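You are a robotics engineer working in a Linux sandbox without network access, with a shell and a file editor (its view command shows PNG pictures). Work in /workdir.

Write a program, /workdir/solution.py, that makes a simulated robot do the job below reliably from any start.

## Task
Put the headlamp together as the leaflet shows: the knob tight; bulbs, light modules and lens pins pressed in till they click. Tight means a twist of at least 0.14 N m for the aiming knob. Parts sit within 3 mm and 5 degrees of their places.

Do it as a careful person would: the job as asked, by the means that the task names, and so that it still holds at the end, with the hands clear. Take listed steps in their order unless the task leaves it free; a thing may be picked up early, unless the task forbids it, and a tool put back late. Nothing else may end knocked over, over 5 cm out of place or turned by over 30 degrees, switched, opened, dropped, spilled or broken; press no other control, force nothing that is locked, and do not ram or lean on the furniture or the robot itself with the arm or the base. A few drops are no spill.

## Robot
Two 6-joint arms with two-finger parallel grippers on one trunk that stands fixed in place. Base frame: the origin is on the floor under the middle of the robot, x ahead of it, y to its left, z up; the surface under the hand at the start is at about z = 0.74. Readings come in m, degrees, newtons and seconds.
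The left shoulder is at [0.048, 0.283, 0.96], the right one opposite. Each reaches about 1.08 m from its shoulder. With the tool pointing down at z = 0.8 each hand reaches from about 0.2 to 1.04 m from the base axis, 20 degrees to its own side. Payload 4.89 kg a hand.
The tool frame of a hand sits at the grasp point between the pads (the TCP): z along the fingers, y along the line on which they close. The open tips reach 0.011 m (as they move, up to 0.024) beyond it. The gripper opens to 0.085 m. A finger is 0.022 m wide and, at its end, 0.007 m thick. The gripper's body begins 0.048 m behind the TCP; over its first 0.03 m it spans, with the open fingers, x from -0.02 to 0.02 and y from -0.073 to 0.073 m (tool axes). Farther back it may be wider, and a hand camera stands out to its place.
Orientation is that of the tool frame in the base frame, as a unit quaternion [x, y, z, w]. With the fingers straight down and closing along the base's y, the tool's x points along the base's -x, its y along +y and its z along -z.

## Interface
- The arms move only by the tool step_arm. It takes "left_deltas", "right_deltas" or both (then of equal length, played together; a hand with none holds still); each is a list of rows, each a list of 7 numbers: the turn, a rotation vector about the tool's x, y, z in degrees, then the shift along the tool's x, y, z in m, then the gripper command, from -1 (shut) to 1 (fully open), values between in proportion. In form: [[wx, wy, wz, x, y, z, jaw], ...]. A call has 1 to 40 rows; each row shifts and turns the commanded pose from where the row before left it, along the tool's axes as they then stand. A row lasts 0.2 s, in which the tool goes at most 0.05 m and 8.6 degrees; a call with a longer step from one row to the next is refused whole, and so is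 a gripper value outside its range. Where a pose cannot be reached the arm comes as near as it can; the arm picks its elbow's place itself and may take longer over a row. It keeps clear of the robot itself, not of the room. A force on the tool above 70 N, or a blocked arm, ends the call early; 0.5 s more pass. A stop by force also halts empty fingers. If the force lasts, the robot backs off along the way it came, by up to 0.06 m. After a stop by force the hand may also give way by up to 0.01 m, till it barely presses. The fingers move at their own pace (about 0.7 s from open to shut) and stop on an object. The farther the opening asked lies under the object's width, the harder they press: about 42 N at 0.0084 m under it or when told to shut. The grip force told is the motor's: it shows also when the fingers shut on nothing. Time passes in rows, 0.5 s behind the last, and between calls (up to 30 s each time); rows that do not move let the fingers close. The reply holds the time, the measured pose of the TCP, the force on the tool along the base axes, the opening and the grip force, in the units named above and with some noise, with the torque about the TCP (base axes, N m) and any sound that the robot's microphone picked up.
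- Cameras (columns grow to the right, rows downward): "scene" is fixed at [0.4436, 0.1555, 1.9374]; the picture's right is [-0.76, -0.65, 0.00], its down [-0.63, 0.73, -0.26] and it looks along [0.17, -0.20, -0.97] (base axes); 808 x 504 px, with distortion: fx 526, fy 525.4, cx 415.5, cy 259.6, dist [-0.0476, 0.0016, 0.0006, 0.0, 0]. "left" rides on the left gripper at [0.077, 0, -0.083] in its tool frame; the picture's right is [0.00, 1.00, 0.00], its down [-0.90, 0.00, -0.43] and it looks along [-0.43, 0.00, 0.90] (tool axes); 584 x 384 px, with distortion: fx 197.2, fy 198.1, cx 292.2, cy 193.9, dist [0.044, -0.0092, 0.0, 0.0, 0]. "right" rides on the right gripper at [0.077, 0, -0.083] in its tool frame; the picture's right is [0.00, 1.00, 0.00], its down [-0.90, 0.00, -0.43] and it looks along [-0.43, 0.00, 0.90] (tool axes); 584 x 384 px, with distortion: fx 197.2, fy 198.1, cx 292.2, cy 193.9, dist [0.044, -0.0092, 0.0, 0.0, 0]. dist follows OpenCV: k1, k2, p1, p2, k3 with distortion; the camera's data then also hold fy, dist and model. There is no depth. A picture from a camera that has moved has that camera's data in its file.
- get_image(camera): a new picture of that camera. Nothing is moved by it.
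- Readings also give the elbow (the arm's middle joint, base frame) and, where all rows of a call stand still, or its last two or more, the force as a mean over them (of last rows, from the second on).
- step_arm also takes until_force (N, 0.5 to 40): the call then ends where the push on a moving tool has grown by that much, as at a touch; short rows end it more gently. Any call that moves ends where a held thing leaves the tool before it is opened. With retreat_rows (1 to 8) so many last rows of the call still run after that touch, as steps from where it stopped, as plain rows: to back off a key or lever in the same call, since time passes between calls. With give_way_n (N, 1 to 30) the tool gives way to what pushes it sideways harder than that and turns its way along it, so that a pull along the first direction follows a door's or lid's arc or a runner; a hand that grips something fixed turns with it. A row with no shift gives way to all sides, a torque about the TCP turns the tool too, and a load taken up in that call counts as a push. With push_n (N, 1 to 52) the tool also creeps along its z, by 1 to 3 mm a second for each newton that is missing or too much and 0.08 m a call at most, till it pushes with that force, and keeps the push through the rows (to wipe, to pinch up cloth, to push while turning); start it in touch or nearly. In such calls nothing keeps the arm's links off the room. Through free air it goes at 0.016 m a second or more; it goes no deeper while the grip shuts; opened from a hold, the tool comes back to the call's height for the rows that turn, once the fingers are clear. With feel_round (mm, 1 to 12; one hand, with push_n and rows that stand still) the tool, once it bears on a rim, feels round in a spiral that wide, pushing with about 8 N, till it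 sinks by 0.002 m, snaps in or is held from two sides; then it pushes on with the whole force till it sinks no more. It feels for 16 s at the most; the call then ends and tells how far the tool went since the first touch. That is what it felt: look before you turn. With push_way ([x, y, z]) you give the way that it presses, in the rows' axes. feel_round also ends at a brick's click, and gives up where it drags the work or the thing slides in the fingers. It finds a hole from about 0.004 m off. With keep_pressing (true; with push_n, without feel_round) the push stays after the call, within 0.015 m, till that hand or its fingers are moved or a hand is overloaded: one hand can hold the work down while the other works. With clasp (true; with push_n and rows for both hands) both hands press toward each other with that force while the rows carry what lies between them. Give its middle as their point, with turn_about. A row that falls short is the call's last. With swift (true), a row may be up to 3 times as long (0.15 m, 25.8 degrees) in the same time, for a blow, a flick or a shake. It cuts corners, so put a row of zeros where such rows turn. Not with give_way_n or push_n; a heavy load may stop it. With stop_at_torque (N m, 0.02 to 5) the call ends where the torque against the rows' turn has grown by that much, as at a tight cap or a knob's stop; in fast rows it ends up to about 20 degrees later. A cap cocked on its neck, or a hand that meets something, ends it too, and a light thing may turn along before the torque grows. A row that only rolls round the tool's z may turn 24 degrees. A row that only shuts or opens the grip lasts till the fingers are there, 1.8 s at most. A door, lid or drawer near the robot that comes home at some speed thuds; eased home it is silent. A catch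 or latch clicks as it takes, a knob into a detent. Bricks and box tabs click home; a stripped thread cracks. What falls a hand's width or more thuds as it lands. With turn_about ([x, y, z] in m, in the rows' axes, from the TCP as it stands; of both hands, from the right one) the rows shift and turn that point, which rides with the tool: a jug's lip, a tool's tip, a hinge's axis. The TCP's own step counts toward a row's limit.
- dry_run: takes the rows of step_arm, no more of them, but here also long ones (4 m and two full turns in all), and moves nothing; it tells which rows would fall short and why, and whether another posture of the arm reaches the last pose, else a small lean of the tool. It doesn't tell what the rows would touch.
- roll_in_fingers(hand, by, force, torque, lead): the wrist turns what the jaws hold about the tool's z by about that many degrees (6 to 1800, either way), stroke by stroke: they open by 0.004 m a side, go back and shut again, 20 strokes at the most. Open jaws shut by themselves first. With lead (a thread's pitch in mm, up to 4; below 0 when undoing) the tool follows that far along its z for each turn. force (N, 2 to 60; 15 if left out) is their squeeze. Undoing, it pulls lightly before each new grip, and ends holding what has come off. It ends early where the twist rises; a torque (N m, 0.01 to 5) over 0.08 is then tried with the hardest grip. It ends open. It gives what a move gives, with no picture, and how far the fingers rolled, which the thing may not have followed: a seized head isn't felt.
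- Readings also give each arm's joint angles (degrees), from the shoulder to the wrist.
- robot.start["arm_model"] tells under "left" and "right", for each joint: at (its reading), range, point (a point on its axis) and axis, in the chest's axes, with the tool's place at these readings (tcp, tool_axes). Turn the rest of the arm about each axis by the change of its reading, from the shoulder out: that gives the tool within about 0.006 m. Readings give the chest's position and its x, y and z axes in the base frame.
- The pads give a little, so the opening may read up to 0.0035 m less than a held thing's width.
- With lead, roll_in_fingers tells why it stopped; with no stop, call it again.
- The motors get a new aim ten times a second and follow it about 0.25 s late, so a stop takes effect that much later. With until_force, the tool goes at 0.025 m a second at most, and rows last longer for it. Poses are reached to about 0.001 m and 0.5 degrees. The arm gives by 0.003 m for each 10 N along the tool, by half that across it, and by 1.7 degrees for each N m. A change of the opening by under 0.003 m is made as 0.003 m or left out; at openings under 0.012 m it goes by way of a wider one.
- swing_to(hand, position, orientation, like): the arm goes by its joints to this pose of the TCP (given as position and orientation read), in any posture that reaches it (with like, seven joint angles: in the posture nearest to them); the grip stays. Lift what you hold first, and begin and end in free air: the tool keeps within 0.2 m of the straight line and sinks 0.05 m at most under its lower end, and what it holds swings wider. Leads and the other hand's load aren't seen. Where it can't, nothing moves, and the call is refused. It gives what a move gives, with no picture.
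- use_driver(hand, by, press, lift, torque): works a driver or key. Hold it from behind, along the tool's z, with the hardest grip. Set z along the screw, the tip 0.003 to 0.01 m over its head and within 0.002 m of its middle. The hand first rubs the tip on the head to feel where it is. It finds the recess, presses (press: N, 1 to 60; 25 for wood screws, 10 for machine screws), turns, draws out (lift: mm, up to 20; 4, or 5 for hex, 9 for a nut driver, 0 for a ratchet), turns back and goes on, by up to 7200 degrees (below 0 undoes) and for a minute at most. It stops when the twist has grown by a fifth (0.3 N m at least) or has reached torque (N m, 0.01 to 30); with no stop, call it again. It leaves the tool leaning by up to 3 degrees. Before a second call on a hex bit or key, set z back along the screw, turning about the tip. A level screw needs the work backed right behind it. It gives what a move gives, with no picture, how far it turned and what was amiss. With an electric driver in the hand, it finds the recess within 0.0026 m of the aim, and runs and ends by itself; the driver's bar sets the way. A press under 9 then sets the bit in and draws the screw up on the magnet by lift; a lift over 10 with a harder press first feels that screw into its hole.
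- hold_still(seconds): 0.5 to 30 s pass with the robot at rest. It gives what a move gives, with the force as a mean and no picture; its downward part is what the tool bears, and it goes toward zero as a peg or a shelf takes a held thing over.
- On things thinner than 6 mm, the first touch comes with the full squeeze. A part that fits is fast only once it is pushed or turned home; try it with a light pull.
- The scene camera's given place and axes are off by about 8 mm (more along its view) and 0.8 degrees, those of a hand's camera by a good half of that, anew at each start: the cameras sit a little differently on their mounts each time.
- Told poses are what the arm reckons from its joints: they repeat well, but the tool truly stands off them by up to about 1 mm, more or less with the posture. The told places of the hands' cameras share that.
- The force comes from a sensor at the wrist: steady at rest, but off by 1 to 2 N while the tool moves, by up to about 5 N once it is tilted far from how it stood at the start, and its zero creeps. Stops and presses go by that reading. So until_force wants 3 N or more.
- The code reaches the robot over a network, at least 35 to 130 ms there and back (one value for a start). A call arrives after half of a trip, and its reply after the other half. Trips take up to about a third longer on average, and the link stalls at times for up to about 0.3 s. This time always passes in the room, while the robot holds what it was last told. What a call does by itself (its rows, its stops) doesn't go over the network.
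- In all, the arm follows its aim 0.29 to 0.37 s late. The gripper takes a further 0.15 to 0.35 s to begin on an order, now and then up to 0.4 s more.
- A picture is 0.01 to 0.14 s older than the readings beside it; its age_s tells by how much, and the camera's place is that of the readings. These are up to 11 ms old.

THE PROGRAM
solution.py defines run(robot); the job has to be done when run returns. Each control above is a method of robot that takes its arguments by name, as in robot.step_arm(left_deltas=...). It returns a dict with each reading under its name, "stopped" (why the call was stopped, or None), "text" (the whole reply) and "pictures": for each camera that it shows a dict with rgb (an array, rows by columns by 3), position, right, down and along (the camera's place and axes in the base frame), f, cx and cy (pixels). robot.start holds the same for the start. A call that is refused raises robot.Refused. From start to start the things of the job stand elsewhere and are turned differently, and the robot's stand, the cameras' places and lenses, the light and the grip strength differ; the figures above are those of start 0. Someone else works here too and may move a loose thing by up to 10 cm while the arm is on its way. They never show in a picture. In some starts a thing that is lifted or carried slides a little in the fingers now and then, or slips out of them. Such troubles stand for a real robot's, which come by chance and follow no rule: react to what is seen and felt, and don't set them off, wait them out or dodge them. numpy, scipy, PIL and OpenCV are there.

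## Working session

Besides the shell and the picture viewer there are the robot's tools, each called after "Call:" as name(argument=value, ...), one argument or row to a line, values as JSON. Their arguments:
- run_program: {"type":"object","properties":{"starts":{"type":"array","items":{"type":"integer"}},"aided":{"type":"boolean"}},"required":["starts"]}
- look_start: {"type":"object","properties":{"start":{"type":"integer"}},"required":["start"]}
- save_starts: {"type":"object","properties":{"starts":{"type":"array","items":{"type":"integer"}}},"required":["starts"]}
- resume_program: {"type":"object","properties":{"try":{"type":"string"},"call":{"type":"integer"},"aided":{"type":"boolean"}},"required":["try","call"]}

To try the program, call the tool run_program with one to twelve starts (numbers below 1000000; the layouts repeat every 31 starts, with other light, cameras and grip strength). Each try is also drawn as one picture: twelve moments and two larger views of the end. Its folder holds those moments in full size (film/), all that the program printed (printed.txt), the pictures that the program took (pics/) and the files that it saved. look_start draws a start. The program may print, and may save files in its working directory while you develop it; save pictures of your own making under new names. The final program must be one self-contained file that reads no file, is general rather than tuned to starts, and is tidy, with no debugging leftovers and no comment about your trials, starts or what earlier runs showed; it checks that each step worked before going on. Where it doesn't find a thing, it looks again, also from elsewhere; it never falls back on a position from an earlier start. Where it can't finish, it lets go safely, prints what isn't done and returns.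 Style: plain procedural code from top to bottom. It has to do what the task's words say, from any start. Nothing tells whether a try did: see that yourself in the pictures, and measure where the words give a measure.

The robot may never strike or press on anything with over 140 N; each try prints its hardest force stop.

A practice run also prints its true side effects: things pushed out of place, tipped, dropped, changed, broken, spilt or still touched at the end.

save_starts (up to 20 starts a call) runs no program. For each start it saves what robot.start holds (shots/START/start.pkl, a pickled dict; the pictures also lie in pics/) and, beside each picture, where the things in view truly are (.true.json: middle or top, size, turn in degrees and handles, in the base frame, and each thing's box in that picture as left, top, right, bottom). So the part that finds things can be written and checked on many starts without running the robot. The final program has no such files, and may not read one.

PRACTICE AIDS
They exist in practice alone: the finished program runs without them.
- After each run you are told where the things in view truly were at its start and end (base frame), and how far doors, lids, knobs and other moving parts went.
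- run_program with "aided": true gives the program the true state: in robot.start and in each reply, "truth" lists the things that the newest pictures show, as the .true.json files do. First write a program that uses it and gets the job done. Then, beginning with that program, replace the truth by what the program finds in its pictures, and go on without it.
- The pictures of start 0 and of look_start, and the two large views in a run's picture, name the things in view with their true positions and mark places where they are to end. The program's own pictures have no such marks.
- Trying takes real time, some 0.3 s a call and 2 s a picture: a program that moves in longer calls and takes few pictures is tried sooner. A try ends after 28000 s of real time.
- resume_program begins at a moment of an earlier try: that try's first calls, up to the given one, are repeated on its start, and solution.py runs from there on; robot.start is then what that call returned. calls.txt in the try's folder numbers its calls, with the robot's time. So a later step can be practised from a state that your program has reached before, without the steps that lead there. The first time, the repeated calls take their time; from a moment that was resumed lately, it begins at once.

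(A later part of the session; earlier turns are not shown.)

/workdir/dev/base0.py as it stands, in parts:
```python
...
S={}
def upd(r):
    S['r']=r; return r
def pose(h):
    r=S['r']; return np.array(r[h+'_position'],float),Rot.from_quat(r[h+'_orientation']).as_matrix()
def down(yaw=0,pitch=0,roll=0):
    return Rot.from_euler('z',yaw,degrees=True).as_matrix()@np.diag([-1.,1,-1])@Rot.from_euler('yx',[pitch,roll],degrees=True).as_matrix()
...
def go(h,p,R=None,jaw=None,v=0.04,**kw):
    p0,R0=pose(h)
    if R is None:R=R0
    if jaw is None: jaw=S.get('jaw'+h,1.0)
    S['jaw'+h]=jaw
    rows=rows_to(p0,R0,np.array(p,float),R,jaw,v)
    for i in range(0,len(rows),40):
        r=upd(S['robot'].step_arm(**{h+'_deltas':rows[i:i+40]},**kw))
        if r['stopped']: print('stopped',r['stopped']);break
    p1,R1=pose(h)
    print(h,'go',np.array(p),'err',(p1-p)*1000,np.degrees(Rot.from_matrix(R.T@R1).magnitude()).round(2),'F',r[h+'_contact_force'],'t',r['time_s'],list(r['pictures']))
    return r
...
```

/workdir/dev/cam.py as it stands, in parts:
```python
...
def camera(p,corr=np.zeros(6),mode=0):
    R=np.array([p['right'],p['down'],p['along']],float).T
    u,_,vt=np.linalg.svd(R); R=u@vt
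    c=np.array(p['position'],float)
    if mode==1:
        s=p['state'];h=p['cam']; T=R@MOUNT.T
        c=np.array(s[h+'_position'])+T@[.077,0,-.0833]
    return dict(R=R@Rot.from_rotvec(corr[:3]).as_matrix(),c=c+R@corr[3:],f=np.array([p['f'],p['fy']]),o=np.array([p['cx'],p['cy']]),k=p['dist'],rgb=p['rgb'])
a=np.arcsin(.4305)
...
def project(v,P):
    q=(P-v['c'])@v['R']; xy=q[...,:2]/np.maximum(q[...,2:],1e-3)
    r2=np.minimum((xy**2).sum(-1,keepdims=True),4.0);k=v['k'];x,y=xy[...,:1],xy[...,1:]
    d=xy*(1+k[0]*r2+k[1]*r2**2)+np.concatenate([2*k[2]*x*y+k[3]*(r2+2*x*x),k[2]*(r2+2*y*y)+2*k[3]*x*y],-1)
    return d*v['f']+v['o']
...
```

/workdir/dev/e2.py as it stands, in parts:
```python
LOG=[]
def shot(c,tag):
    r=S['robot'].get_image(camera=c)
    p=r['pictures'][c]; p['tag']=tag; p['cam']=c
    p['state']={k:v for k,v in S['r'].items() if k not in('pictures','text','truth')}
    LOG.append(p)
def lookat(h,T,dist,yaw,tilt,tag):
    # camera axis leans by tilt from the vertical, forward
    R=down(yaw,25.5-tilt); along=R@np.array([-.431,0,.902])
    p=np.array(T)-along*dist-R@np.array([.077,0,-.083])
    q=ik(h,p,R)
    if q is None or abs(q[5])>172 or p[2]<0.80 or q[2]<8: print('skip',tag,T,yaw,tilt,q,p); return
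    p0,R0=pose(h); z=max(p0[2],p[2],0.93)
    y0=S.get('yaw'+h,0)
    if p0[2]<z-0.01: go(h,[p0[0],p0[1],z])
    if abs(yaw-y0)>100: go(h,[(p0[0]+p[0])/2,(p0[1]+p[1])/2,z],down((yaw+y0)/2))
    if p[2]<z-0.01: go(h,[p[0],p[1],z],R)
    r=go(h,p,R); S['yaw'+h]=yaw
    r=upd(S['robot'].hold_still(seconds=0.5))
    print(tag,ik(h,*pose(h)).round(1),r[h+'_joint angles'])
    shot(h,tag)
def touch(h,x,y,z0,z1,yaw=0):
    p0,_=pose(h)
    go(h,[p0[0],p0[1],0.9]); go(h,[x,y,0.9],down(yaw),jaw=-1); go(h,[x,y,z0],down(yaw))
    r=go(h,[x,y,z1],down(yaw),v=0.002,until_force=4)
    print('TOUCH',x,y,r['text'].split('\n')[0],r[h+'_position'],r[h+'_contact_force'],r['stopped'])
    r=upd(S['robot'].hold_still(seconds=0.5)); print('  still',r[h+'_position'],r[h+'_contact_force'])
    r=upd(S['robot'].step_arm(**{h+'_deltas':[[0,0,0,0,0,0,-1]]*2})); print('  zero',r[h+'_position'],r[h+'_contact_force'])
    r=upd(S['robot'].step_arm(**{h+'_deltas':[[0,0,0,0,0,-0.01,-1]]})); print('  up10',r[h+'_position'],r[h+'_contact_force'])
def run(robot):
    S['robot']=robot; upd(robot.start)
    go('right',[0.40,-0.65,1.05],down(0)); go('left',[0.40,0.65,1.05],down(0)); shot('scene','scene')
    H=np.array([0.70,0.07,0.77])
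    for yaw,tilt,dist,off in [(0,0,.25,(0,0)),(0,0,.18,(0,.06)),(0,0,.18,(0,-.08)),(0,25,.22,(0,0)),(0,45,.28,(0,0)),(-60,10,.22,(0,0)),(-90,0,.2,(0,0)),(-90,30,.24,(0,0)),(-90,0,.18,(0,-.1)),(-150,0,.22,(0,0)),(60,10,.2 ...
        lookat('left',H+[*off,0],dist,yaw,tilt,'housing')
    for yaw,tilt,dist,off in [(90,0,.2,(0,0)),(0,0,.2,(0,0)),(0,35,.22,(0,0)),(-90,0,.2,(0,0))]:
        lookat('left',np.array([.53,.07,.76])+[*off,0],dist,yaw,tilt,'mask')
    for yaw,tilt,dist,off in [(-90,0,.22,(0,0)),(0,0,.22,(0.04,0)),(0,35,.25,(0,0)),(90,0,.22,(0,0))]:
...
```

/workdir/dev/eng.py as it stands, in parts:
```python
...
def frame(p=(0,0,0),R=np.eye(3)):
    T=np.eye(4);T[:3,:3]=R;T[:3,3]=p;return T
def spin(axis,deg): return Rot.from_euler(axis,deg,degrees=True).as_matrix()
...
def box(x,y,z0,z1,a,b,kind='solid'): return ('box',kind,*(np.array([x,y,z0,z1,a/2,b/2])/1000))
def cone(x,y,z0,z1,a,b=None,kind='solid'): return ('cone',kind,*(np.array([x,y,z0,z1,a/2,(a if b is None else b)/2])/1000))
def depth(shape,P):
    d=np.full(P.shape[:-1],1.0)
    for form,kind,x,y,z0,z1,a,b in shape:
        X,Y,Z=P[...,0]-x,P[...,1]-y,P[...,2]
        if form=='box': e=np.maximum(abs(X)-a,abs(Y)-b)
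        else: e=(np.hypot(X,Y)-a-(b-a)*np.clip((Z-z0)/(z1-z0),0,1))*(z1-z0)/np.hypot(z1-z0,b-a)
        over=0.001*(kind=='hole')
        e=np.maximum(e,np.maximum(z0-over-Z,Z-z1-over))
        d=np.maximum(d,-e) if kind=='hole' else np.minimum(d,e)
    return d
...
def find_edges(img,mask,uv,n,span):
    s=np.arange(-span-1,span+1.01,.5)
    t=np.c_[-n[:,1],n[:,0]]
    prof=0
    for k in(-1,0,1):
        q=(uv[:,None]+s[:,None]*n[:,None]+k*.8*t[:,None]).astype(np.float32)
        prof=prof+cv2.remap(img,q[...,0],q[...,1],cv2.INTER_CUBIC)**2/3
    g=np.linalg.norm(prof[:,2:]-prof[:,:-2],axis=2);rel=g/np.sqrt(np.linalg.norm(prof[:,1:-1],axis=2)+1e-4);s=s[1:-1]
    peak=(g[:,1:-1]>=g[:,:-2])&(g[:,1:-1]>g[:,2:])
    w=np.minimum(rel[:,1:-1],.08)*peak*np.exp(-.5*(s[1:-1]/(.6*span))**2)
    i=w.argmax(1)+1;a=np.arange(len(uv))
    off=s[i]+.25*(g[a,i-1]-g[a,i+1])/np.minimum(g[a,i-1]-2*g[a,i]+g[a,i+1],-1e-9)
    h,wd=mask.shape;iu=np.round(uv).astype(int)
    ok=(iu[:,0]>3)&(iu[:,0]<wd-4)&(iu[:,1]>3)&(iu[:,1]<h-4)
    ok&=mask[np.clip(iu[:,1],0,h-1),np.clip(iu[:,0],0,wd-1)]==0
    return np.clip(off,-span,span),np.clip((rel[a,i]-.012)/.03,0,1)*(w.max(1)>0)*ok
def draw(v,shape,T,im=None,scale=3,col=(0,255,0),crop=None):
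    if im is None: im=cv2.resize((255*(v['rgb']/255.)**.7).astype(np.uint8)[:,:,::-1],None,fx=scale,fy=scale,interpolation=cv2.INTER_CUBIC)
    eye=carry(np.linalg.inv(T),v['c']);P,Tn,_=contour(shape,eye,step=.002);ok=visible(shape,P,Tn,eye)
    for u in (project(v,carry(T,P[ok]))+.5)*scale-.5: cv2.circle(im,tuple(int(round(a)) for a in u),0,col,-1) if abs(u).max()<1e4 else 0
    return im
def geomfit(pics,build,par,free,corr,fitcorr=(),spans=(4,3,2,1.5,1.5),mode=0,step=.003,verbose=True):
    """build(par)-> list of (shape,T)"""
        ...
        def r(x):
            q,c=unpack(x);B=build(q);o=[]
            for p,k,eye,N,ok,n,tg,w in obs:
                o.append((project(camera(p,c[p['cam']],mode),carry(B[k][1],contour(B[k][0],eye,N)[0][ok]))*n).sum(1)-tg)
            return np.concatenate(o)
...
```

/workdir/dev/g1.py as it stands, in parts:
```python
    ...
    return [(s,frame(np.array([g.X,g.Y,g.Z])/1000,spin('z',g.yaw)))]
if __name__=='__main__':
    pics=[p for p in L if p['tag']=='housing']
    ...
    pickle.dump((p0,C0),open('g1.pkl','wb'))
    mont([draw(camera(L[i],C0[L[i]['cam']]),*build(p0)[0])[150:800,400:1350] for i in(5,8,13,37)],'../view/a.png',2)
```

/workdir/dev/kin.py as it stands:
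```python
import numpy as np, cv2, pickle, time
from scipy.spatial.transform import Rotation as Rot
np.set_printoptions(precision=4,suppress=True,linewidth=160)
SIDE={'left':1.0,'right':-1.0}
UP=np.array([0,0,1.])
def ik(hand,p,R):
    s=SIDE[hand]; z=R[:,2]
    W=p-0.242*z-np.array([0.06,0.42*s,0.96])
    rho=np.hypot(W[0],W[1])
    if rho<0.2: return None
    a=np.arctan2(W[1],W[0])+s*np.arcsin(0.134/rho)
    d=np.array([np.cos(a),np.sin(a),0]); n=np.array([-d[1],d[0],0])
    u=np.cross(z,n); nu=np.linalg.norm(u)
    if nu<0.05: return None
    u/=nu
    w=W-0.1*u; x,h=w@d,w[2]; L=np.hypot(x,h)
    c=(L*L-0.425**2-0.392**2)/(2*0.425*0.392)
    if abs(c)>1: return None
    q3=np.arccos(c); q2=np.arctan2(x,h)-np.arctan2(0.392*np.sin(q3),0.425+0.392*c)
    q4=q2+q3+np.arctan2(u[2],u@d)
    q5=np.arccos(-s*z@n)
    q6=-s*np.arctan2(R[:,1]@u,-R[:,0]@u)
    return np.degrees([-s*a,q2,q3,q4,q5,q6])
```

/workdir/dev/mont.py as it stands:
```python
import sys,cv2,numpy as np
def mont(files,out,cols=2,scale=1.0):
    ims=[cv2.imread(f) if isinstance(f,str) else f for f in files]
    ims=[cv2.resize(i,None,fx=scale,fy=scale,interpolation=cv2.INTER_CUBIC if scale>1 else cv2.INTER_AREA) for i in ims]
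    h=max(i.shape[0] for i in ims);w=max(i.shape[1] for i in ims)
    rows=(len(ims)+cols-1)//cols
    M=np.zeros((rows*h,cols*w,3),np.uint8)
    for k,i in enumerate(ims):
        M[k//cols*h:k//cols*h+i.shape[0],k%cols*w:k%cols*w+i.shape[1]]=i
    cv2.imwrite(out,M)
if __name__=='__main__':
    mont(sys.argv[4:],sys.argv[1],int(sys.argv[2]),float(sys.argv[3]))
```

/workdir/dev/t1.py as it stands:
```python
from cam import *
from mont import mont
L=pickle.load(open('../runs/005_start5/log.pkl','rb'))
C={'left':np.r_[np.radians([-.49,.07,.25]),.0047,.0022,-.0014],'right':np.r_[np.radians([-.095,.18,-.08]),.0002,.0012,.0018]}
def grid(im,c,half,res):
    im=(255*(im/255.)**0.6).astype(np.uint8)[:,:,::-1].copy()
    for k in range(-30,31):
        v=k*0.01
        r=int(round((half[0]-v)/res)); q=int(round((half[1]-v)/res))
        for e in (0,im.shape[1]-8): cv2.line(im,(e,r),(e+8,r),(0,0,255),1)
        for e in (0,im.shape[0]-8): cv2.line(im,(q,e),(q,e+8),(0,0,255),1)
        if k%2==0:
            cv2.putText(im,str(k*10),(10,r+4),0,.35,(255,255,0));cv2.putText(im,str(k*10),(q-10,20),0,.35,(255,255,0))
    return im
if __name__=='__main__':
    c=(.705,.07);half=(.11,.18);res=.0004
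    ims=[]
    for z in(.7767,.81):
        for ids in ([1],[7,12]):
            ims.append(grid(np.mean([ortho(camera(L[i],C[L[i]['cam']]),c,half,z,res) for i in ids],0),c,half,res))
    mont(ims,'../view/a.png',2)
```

View /workdir/view/a.png

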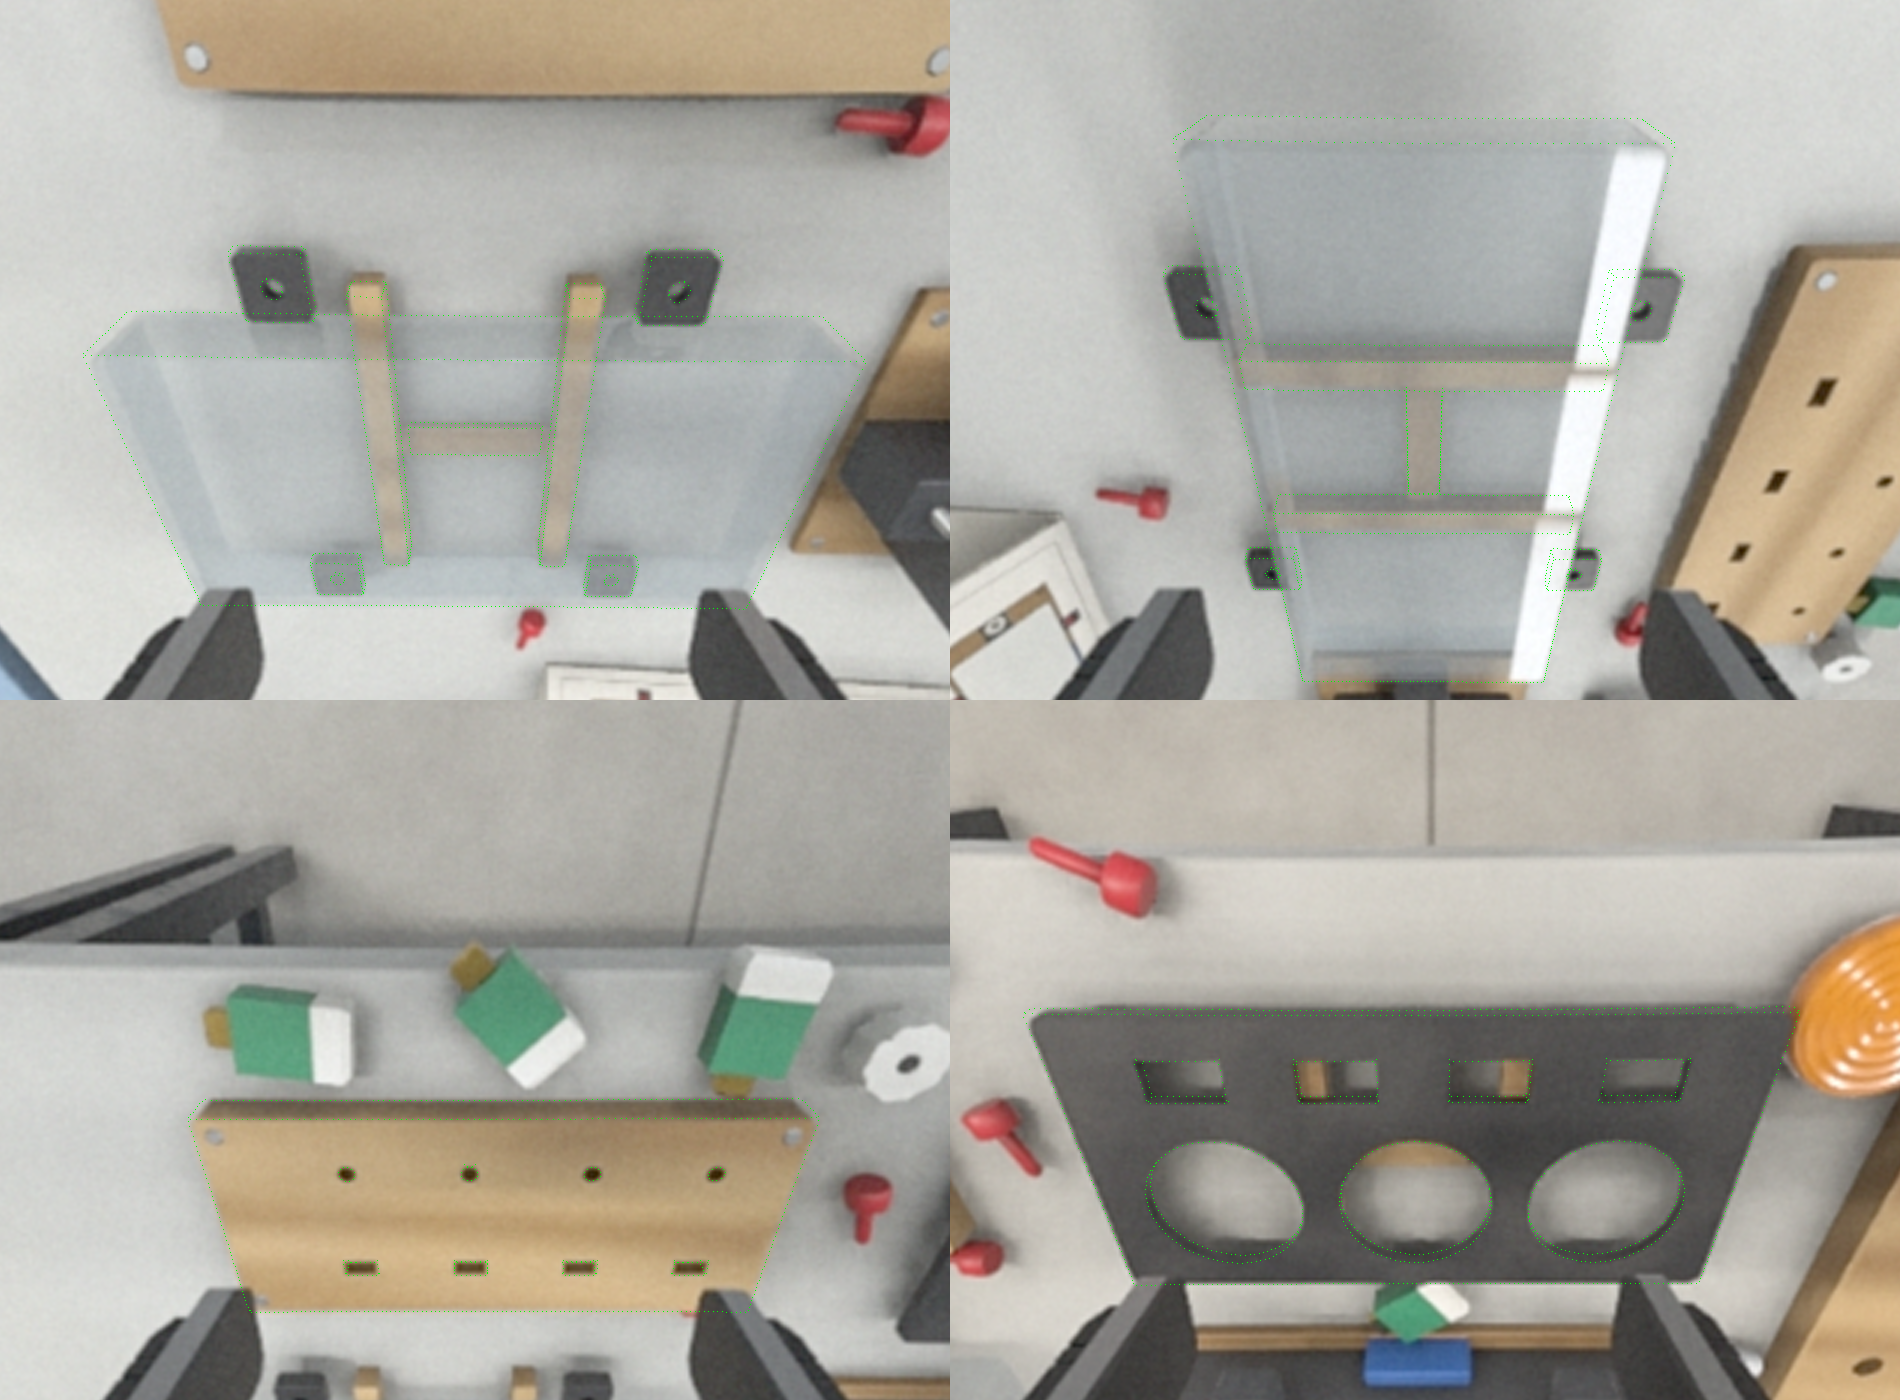

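View /workdir/view/b.png

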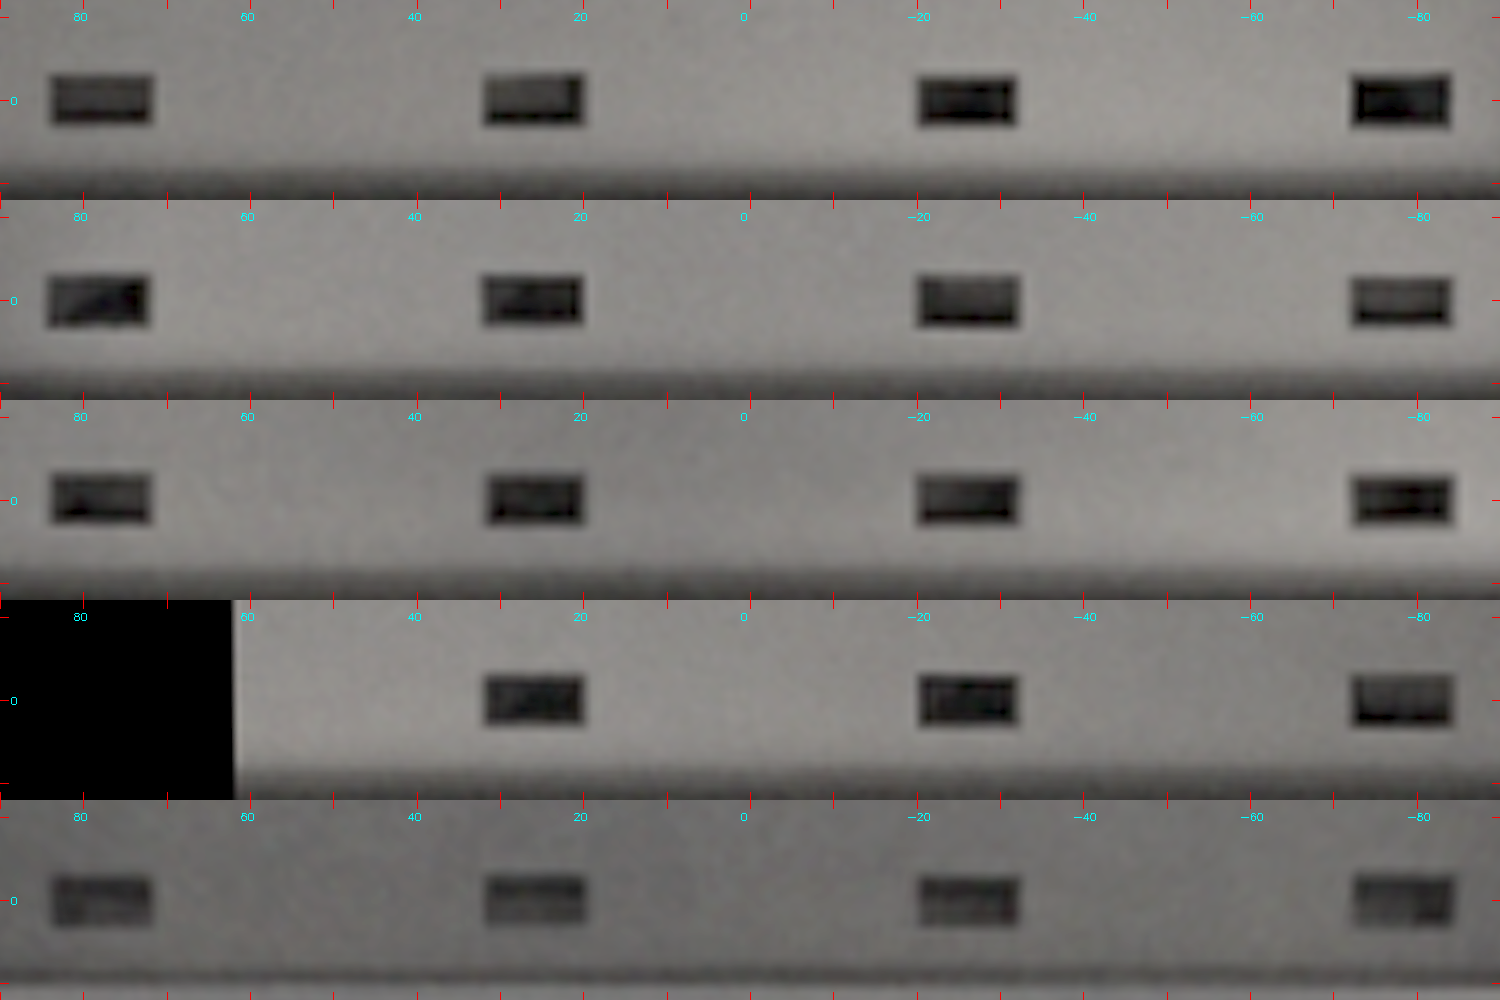

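```bash
cd /workdir
cat > dev/e3.py <<'E'
def run(robot):
    S['robot']=robot; upd(robot.start)
    go('right',[0.40,-0.65,1.05],down(0)); go('left',[0.40,0.65,1.05],down(0)); shot('scene','scene')
    H=np.array([0.705,0.07,0.77])
    for yaw,tilt,dist,off in [(0,0,.22,(0,0)),(-90,20,.22,(0,0)),(90,20,.22,(0,0))]:
        lookat('left',H+[*off,0],dist,yaw,tilt,'housing')
    for tag,T in [('bulb',[.472,.433,.75]),('cover',[.474,.222,.75]),('bowl',[.552,.509,.76]),('bowl',[.673,.529,.76]),('proj',[.715,.222,.765]),('bulb',[.805,.047,.75])]:
        for yaw,tilt,dist in [(0,0,.17),(-90,15,.17),(0,50,.2),(90,50,.2)]:
            if tag=='bulb' and T[0]>.8 and (yaw,tilt)==(0,50): continue
            lookat('left',np.array(T)+[0,0,.01],dist+(0.04 if T[0]>.7 else 0),yaw,tilt,tag)
    go('left',[.6,.4,1.0],down(0));go('left',[0.40,0.65,1.05],down(0),jaw=1)
    for yaw,tilt,dist,off in [(90,0,.2,(0,0)),(30,30,.24,(0,0)),(-60,0,.22,(0,0)),(130,20,.22,(0,0))]:
        lookat('right',H+[*off,0],dist,yaw,tilt,'housing')
    for tag,T in [('knob',[.455,-.09,.75]),('mod',[.449,-.305,.75]),('pin',[.582,-.129,.75]),('rboard',[.525,-.23,.755])]:
        for yaw,tilt,dist in [(0,0,.16),(90,15,.16),(0,55,.2),(-70,40,.2)]:
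            lookat('right',np.array(T)+[0,0,.01],dist,yaw,tilt,tag)
    go('right',[.55,-.2,.95],down(0));S['yawright']=0
    touch('right',.525,-.22,.80,.76)
    pickle.dump(LOG,open('log.pkl','wb'))
E
python3 - <<'E'
s=open('dev/e2.py').read()
open('dev/explore.py','w').write(s[:s.index('def run(')].replace("    print(tag,ik(h,*pose(h)).round(1),r[h+'_joint angles'])\n",""))
b=open('dev/base0.py').read()
open('dev/base0.py','w').write(b.replace("    print(h,'go'","    if S.get('loud'): print(h,'go'"))
E
cat dev/kin.py dev/base0.py dev/explore.py dev/e3.py > solution.py
```

```text
(no output)
```

Call:
run_program(
  starts=[5],
)

```text
start 5: the program ran to its end; ended at 328 s after 235 calls; force stops 0; side effects: none; picture: runs/006_start5/film.png
truly, at the start (base frame, m): reflector bowl middle [0.552, 0.509, 0.758], turned 137.0 degrees; reflector bowl middle [0.821, 0.336, 0.758], turned -69.0 degrees; reflector bowl middle [0.673, 0.529, 0.758], turned -82.0 degrees; projector lens middle [0.715, 0.222, 0.763], turned -99.0 degrees; amber cover middle [0.474, 0.222, 0.748], turned 130.0 degrees; headlamp mask middle [0.53, 0.07, 0.756], turned -90.0 degrees; polished headlamp lens middle [0.705, -0.255, 0.77], turned -90.0 degrees; white bulb middle [0.651, 0.224, 0.75], turned 44.0 degrees; white bulb middle [0.472, 0.433, 0.748], turned -103.0 degrees; amber bulb middle [0.805, 0.047, 0.748], turned -108.0 degrees; running light module middle [0.449, -0.305, 0.747], turned 174.0 degrees; running light module middle [0.615, 0.068, 0.747], turned -144.0 degrees; running light module middle [0.441, -0.228, 0.747], turned 133.0 degrees; running light module middle [0.447, -0.147, 0.747], turned -97.0 degrees; lens pin middle [0.844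, -0.224, 0.748], turned -14.0 degrees; lens pin middle [0.582, -0.129, 0.748], turned -95.0 degrees
truly, at the end (base frame, m): reflector bowl middle [0.552, 0.509, 0.758], turned 137.0 degrees; reflector bowl middle [0.821, 0.336, 0.758], turned -69.0 degrees; reflector bowl middle [0.673, 0.529, 0.758], turned -82.0 degrees; projector lens middle [0.715, 0.222, 0.763], turned -99.0 degrees; amber cover middle [0.474, 0.222, 0.748], turned 130.0 degrees; headlamp mask middle [0.53, 0.07, 0.756], turned -90.0 degrees; polished headlamp lens middle [0.705, -0.255, 0.77], turned -90.0 degrees; white bulb middle [0.651, 0.224, 0.75], turned 44.0 degrees; white bulb middle [0.472, 0.433, 0.748], turned -103.0 degrees; amber bulb middle [0.805, 0.047, 0.748], turned -108.0 degrees; running light module middle [0.449, -0.305, 0.747], turned 174.0 degrees; running light module middle [0.615, 0.068, 0.747], turned -144.0 degrees; running light module middle [0.441, -0.228, 0.747], turned 133.0 degrees; running light module middle [0.447, -0.147, 0.747], turned -97.0 degrees; lens pin middle [0.844, -0.224, 0.748], turned -14.0 degrees; lens pin middle [0.582, -0.129, 0.748], turned -95.0 degrees
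skip bulb [0.805 0.047 0.76 ] 0 0 None [0.8386 0.047  0.8619]
skip bulb [0.805 0.047 0.76 ] 90 50 None [ 0.805  -0.0324  0.8705]
stopped stopped in row 12 (right hand): the force on the tool changed by as much as was asked; the commanded pose now lies on the row's line, as far along as the tool got
TOUCH 0.525 -0.22 time_s: 325.1 [0.5249, -0.2204, 0.78] [0.2, -0.2, 0.9] stopped in row 12 (right hand): the force on the tool changed by as much as was asked; the commanded pose now lies on the row's line, as far along as the tool got
  still [0.5248, -0.2204, 0.78] [-0.2, -0.7, 0.3]
  zero [0.5248, -0.2204, 0.78] [-0.3, -0.3, 0.6]
  up10 [0.5245, -0.2204, 0.7901] [-0.2, -0.3, -0.3]
```

```bash
cd /workdir/dev; python3 - <<'E'
s=open('eng.py').read()
s=s.replace("w=np.minimum(rel[:,1:-1],.08)*peak*np.exp(-.5*(s[1:-1]/(.6*span))**2)","w=np.sqrt(rel[:,1:-1])*peak*np.exp(-.5*(s[1:-1]/(.6*span+.5))**2)")
s=s.replace("s=np.arange(-span-1,span+1.01,.5)","s=np.arange(-span-2,span+2.01,.5)")
open('eng.py','w').write(s)
E
cat > t3.py <<'E'
from eng import *
from mont import mont
import g1
L=pickle.load(open('../runs/005_start5/log.pkl','rb'))+pickle.load(open('../runs/006_start5/log.pkl','rb'))
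def side(p,C,c,half,res):
    """picture on the plane through c that faces the camera"""
    v=camera(p,C[p['cam']]);d=c-v['c'];d/=np.linalg.norm(d);r=np.cross(d,UP);r/=np.linalg.norm(r);u=np.cross(r,d)
    A,B=np.meshgrid(np.arange(-half,half,res),np.arange(half,-half,-res))
    uv=project(v,c+A[...,None]*r+B[...,None]*u).astype(np.float32)
    im=cv2.remap(v['rgb'],uv[...,0],uv[...,1],cv2.INTER_CUBIC)
    im=(255*(im/255.)**0.7).astype(np.uint8)[:,:,::-1].copy()
    cv2.putText(im,'%.0f'%np.degrees(np.arccos(-d[2])),(3,14),0,.5,(0,0,255));return im
if __name__=='__main__':
    p0,C=pickle.load(open('g1.pkl','rb'))
    p0.update(my=26,mx=-36,mw=12.4,mt=6.2,sd=12.6,sdia=6,sz=62,bx=17)
    pics=[p for p in L if p['tag']=='housing']
    p0,C=geomfit(pics,g1.build,p0,[k for k in p0 if k not in('Z','kx')],C,('left','right'),spans=(2,1.5,1.5))
    pickle.dump((p0,C),open('g1.pkl','wb'))
    print([(i,p['tag']) for i,p in enumerate(L) if i>50])
    ims=[]
    for ids,c,half in [((55,56,57,58),[.472,.433,.748],.03),((59,61,62,63),[.474,.222,.748],.04),((65,66,69,70),None,.04),((71,72,73,74),[.715,.222,.763],.04),((81,82,83,84),[.455,-.09,.75],.03),((85,86,87,88),[.449,-.305,.747],.035),((89,90,91,92),[.582,-.129,.748],.025)]:
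        for i in ids:
            cc=c if c and i!=63 else ([.552,.509,.758] if i<67 else [.673,.529,.758])
            ims.append(side(L[i],C,np.array(cc)-[.0004,.0014,0],half,half/110)[:220,:220])
    mont(ims,'../view/a.png',8)
E
python3 t3.py
```

```text
n 22985 med 0.254 X=704.60 Y=68.64 yaw=-0.04 ox=120.08 oy=243.97 ix=107.95 iy=231.81 rim=66.99 fl=37.16 bx=17.70 by=73.90 bd=28.20 bz=27.77(±0.1) sd=13.88(±0.1) mx=-37.38 my=26.14 mw=13.23(±0.1) mt=7.61 ex=76.03 ey=69.99 ew=23.64 el=29.89 ecx=76.81 ez=60.99 ez0=45.50 pd=6.55 ky=-141.47 kw=31.69 kl=36.70(±0.2) kz=49.88 sy=-146.71 sdia=4.53 sz=61.22(±0.1) px=140.00 py=292.86(±0.2) pcy=-12.98 pz=8.43 cl=49.00(±0.2) cz=29.48(±0.2) cx=138.07(±0.1)
left [-0.5201  0.0928  0.1841] [ 4.83    2.1414 -1.9856]
right [-0.1981  0.0181 -0.1436] [ 0.9124 -0.301   0.043 ]
[(51, 'scene'), (52, 'housing'), (53, 'housing'), (54, 'housing'), (55, 'bulb'), (56, 'bulb'), (57, 'bulb'), (58, 'bulb'), (59, 'cover'), (60, 'cover'), (61, 'cover'), (62, 'cover'), (63, 'bowl'), (64, 'bowl'), (65, 'bowl'), (66, 'bowl'), (67, 'bowl'), (68, 'bowl'), (69, 'bowl'), (70, 'bowl'), (71, 'proj'), (72, 'proj'), (73, 'proj'), (74, 'proj'), (75, 'bulb'), (76, 'housing'), (77, 'housing'), (78, 'housing'), (79, 'housing'), (80, 'knob'), (81, 'knob'), (82, 'knob'), (83, 'knob'), (84, 'mod'), (85, 'mod'), (86, 'mod'), (87, 'mod'), (88, 'pin'), (89, 'pin'), (90, 'pin'), (91, 'pin'), (92, 'rboard'), (93, 'rboard'), (94, 'rboard'), (95, 'rboard')]
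```

View /workdir/view/a.png

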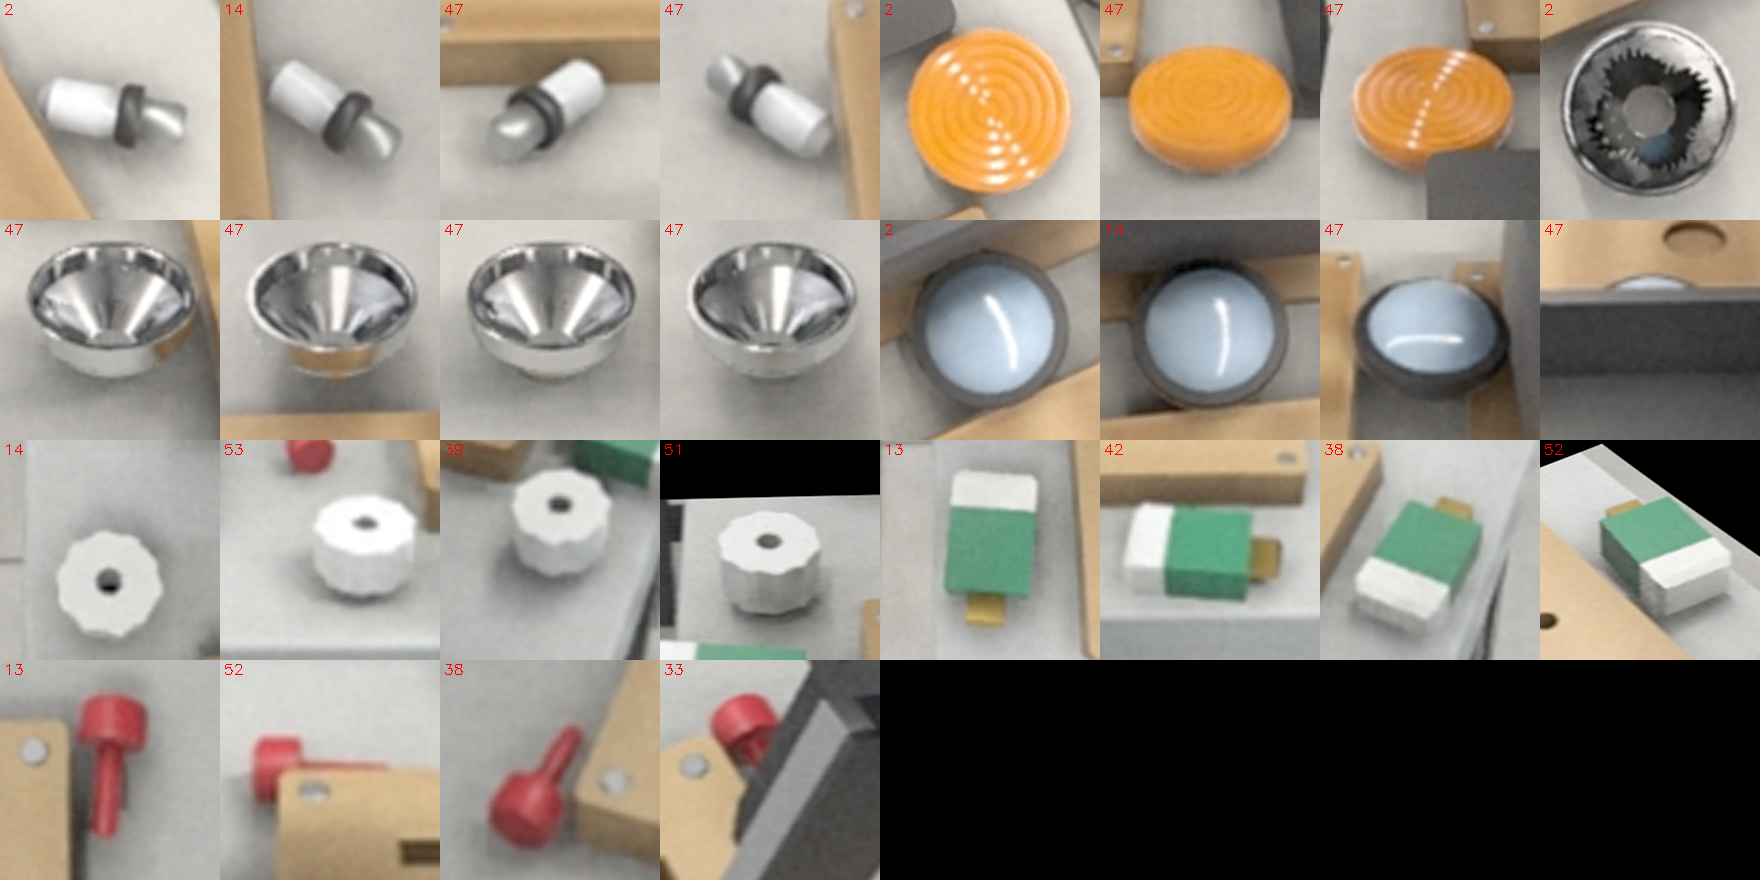

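```bash
cd /workdir/dev; python3 - <<'E'
s=open('eng.py').read()
s=s.replace("""        over=0.001*(kind=='hole')
        e=np.maximum(e,np.maximum(z0-over-Z,Z-z1-over))""","""        e=np.maximum(e,np.maximum(z0-Z,Z-z1-0.05*(kind=='hole')))""")
open('eng.py','w').write(s)
E
cat > g3.py <<'E'
from eng import *
from t3 import L
from mont import mont
import g1
p0,C=pickle.load(open('g1.pkl','rb'))
p0.update(my=26,mx=-36,mw=12.4,mt=6.2,sd=12.6,sdia=6,sz=62,bx=17)
pics=[p for p in L if p['tag']=='housing']
p0,C=geomfit(pics,g1.build,p0,[k for k in p0 if k not in('Z','kx')],C,('left','right'),spans=(2,1.5,1.5))
pickle.dump((p0,C),open('g1.pkl','wb'))
B=frame(np.array([p0['X'],p0['Y'],740])/1000,spin('z',p0['yaw']))
def G(q): return type('G',(),q)
def rb(q):
    g=G(q);s=[box(g.x,g.y,0,g.z,g.a,g.b)]
    for k in(-1.5,-.5,.5,1.5): s+=[cone(g.hx,g.hy+k*g.p,g.z-10,g.z,g.d,kind='hole'),box(g.sx,g.sy+k*g.p,g.z-8,g.z,g.t,g.w,'hole')]
    return [(s,B)]
q2,_=geomfit([p for p in L if p['tag'] in('rboard','mod','knob','pin')],rb,d:=dict(x=-180,y=-299,z=16,a=98,b=222,hx=-205,hy=-288,p=46,d=6.6,sx=-157,sy=-288,t=7,w=13),list(d),C,spans=(3,2,1.5))
def P(g): return frame(np.array([g.x,g.y,g.z])/1000,spin('z',g.yaw)@spin('y',g.tilt))
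out=[]
def fit(ids,f,d,fixed=()):
    q,_=geomfit([L[i] for i in ids],lambda q:[(f(G(q)),P(G(q)))],d,[k for k in d if k not in fixed],C,spans=(5,4,3,2,1.5),step=.001)
    for i in ids[:4]:
        v=camera(L[i],C[L[i]['cam']]);im=draw(v,f(G(q)),P(G(q)),scale=3);u=(project(v,P(G(q))[:3,3])*3).astype(int)
        out.append(cv2.getRectSubPix(im,(230,230),(float(u[0]),float(u[1]))))
fit([55,56,57,58],lambda g:[cone(0,0,-20,g.a,g.A),cone(0,0,g.a,g.b,g.B),cone(0,0,g.b,g.c,g.Cc),cone(0,0,g.c,g.e,g.Cc,g.D)],dict(x=472,y=432,z=748,yaw=77,tilt=96,a=-8,b=-2,c=16,e=20,A=12,B=18,Cc=14,D=7))
fit([80,81,82,83],lambda g:[cone(0,0,0,g.h,g.D),cone(0,0,0,g.h,g.d,kind='hole')],dict(x=450,y=-95,z=740,yaw=0,tilt=0,h=17,D=27,d=6.5),('yaw','tilt','z'))
fit([84,85,86,87],lambda g:[box(0,0,-24,g.a,g.t,g.w),box(0,0,g.a,g.b,g.T,g.W),box(0,0,g.b,g.c,g.T,g.W)],dict(x=449,y=-306,z=747,yaw=84,tilt=90,a=-14,b=13,c=24,t=6,w=12,T=14,W=26))
fit([88,90],lambda g:[cone(0,0,-15.5,g.a,g.A),cone(0,0,g.a,g.b,g.B)],dict(x=582,y=-130,z=748,yaw=175,tilt=90,a=5.5,b=15.5,A=6,B=16))
fit([59,60,61,62],lambda g:[cone(0,0,0,g.a,g.A),cone(0,0,g.a,g.b,g.B),cone(0,0,g.b,g.c,g.B,g.Cc)],dict(x=474,y=221,z=740,yaw=0,tilt=0,a=4,b=12,c=15,A=52,B=58,Cc=10),('yaw','tilt','z','A','c','Cc'))
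fit([63,64,65,66],lambda g:[cone(0,0,0,g.f,g.A),cone(0,0,g.f,g.a,g.A,g.B),cone(0,0,g.a,g.b,g.B),cone(0,0,g.a,g.b,g.I,kind='hole'),cone(0,0,0,g.f,g.i,kind='hole'),cone(0,0,g.f,g.a,g.i,g.I,kind='hole')],dict(x=552,y=508,z=740,yaw=0,tilt=0,f=8,a=26,b=36,A=27,B=58,I=53,i=20),('yaw','tilt','z'))
fit([71,72,73],lambda g:[cone(0,0,-13,g.a,g.A),cone(0,0,g.a,g.b,g.B),cone(0,0,g.b,g.b+5,g.Cc,g.Cc*.85),cone(0,0,g.b+5,13,g.Cc*.85,14)],dict(x=715,y=221,z=763,yaw=-90,tilt=3,a=-9,b=0,A=52,B=58,Cc=46),('A','yaw','z'))
mont(out,'../view/a.png',8)
E
python3 g3.py
```

```text
n 26542 med 0.235 X=704.60 Y=68.65 yaw=-0.04 ox=120.11 oy=244.01 ix=107.99 iy=231.88 rim=66.92 fl=37.01 bx=17.04 by=74.02 bd=26.81 bz=28.89 sd=12.30 mx=-36.05 my=26.01 mw=12.39 mt=6.48 ex=76.03 ey=69.99 ew=23.64 el=29.55 ecx=76.97 ez=60.97 ez0=45.49 pd=6.55 ky=-141.46 kw=31.70 kl=36.70(±0.2) kz=49.85 sy=-146.71 sdia=4.59 sz=61.10(±0.1) px=140.05 py=292.80(±0.2) pcy=-13.00 pz=8.43 cl=49.00(±0.2) cz=29.47(±0.2) cx=138.08(±0.1)
left [-0.5155  0.0972  0.1829] [ 4.8181  2.1514 -1.9594]
right [-0.2194  0.0214 -0.147 ] [ 0.9335 -0.3981  0.076 ]
n 6428 med 0.478 x=-180.23 y=-298.79 z=15.56 a=96.59 b=221.61 hx=-205.41 hy=-287.60 p=46.19 d=6.26 sx=-157.68 sy=-287.73 t=7.47 w=13.59
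n 910 med 0.757 x=472.30 y=433.77(±0.1) z=747.31(±0.1) yaw=81.72(±0.3) tilt=96.48(±0.4) a=-6.26(±0.1) b=-4.01(±0.2) c=12.66(±0.1) e=16.04(±0.2) A=11.62(±0.2) B=23.50(±0.2) Cc=12.78(±0.2) D=5.12(±0.8)
n 573 med 0.795 x=452.94 y=-95.30 h=13.45(±0.1) D=26.96(±0.1) d=16.11(±0.1)
n 1264 med 0.332 x=448.59 y=-305.05 z=745.54 yaw=83.85(±0.1) tilt=90.24(±0.3) a=-14.03 b=12.15 c=23.99(±0.1) t=4.44(±0.4) w=12.45(±0.1) T=13.59(±0.2) W=26.46
n 250 med 0.289 x=580.90(±0.2) y=-127.89(±0.1) z=748.74(±0.2) yaw=175.13(±0.5) tilt=89.18(±0.6) a=1.82(±0.2) b=14.71(±0.3) A=10.06(±0.4) B=15.75(±0.3)
n 1758 med 0.262 x=474.01 y=220.90 a=6.51(±0.1) b=15.66 B=56.32
n 4982 med 0.537 x=552.25 y=507.27 f=8.04(±0.1) a=25.72 b=34.92 A=29.14(±0.2) B=55.26 I=55.15 i=20.28
n 2746 med 0.291 x=714.78 y=220.13 tilt=2.66(±0.2) a=-2.59(±0.1) b=-2.93 B=58.77 Cc=53.65
```

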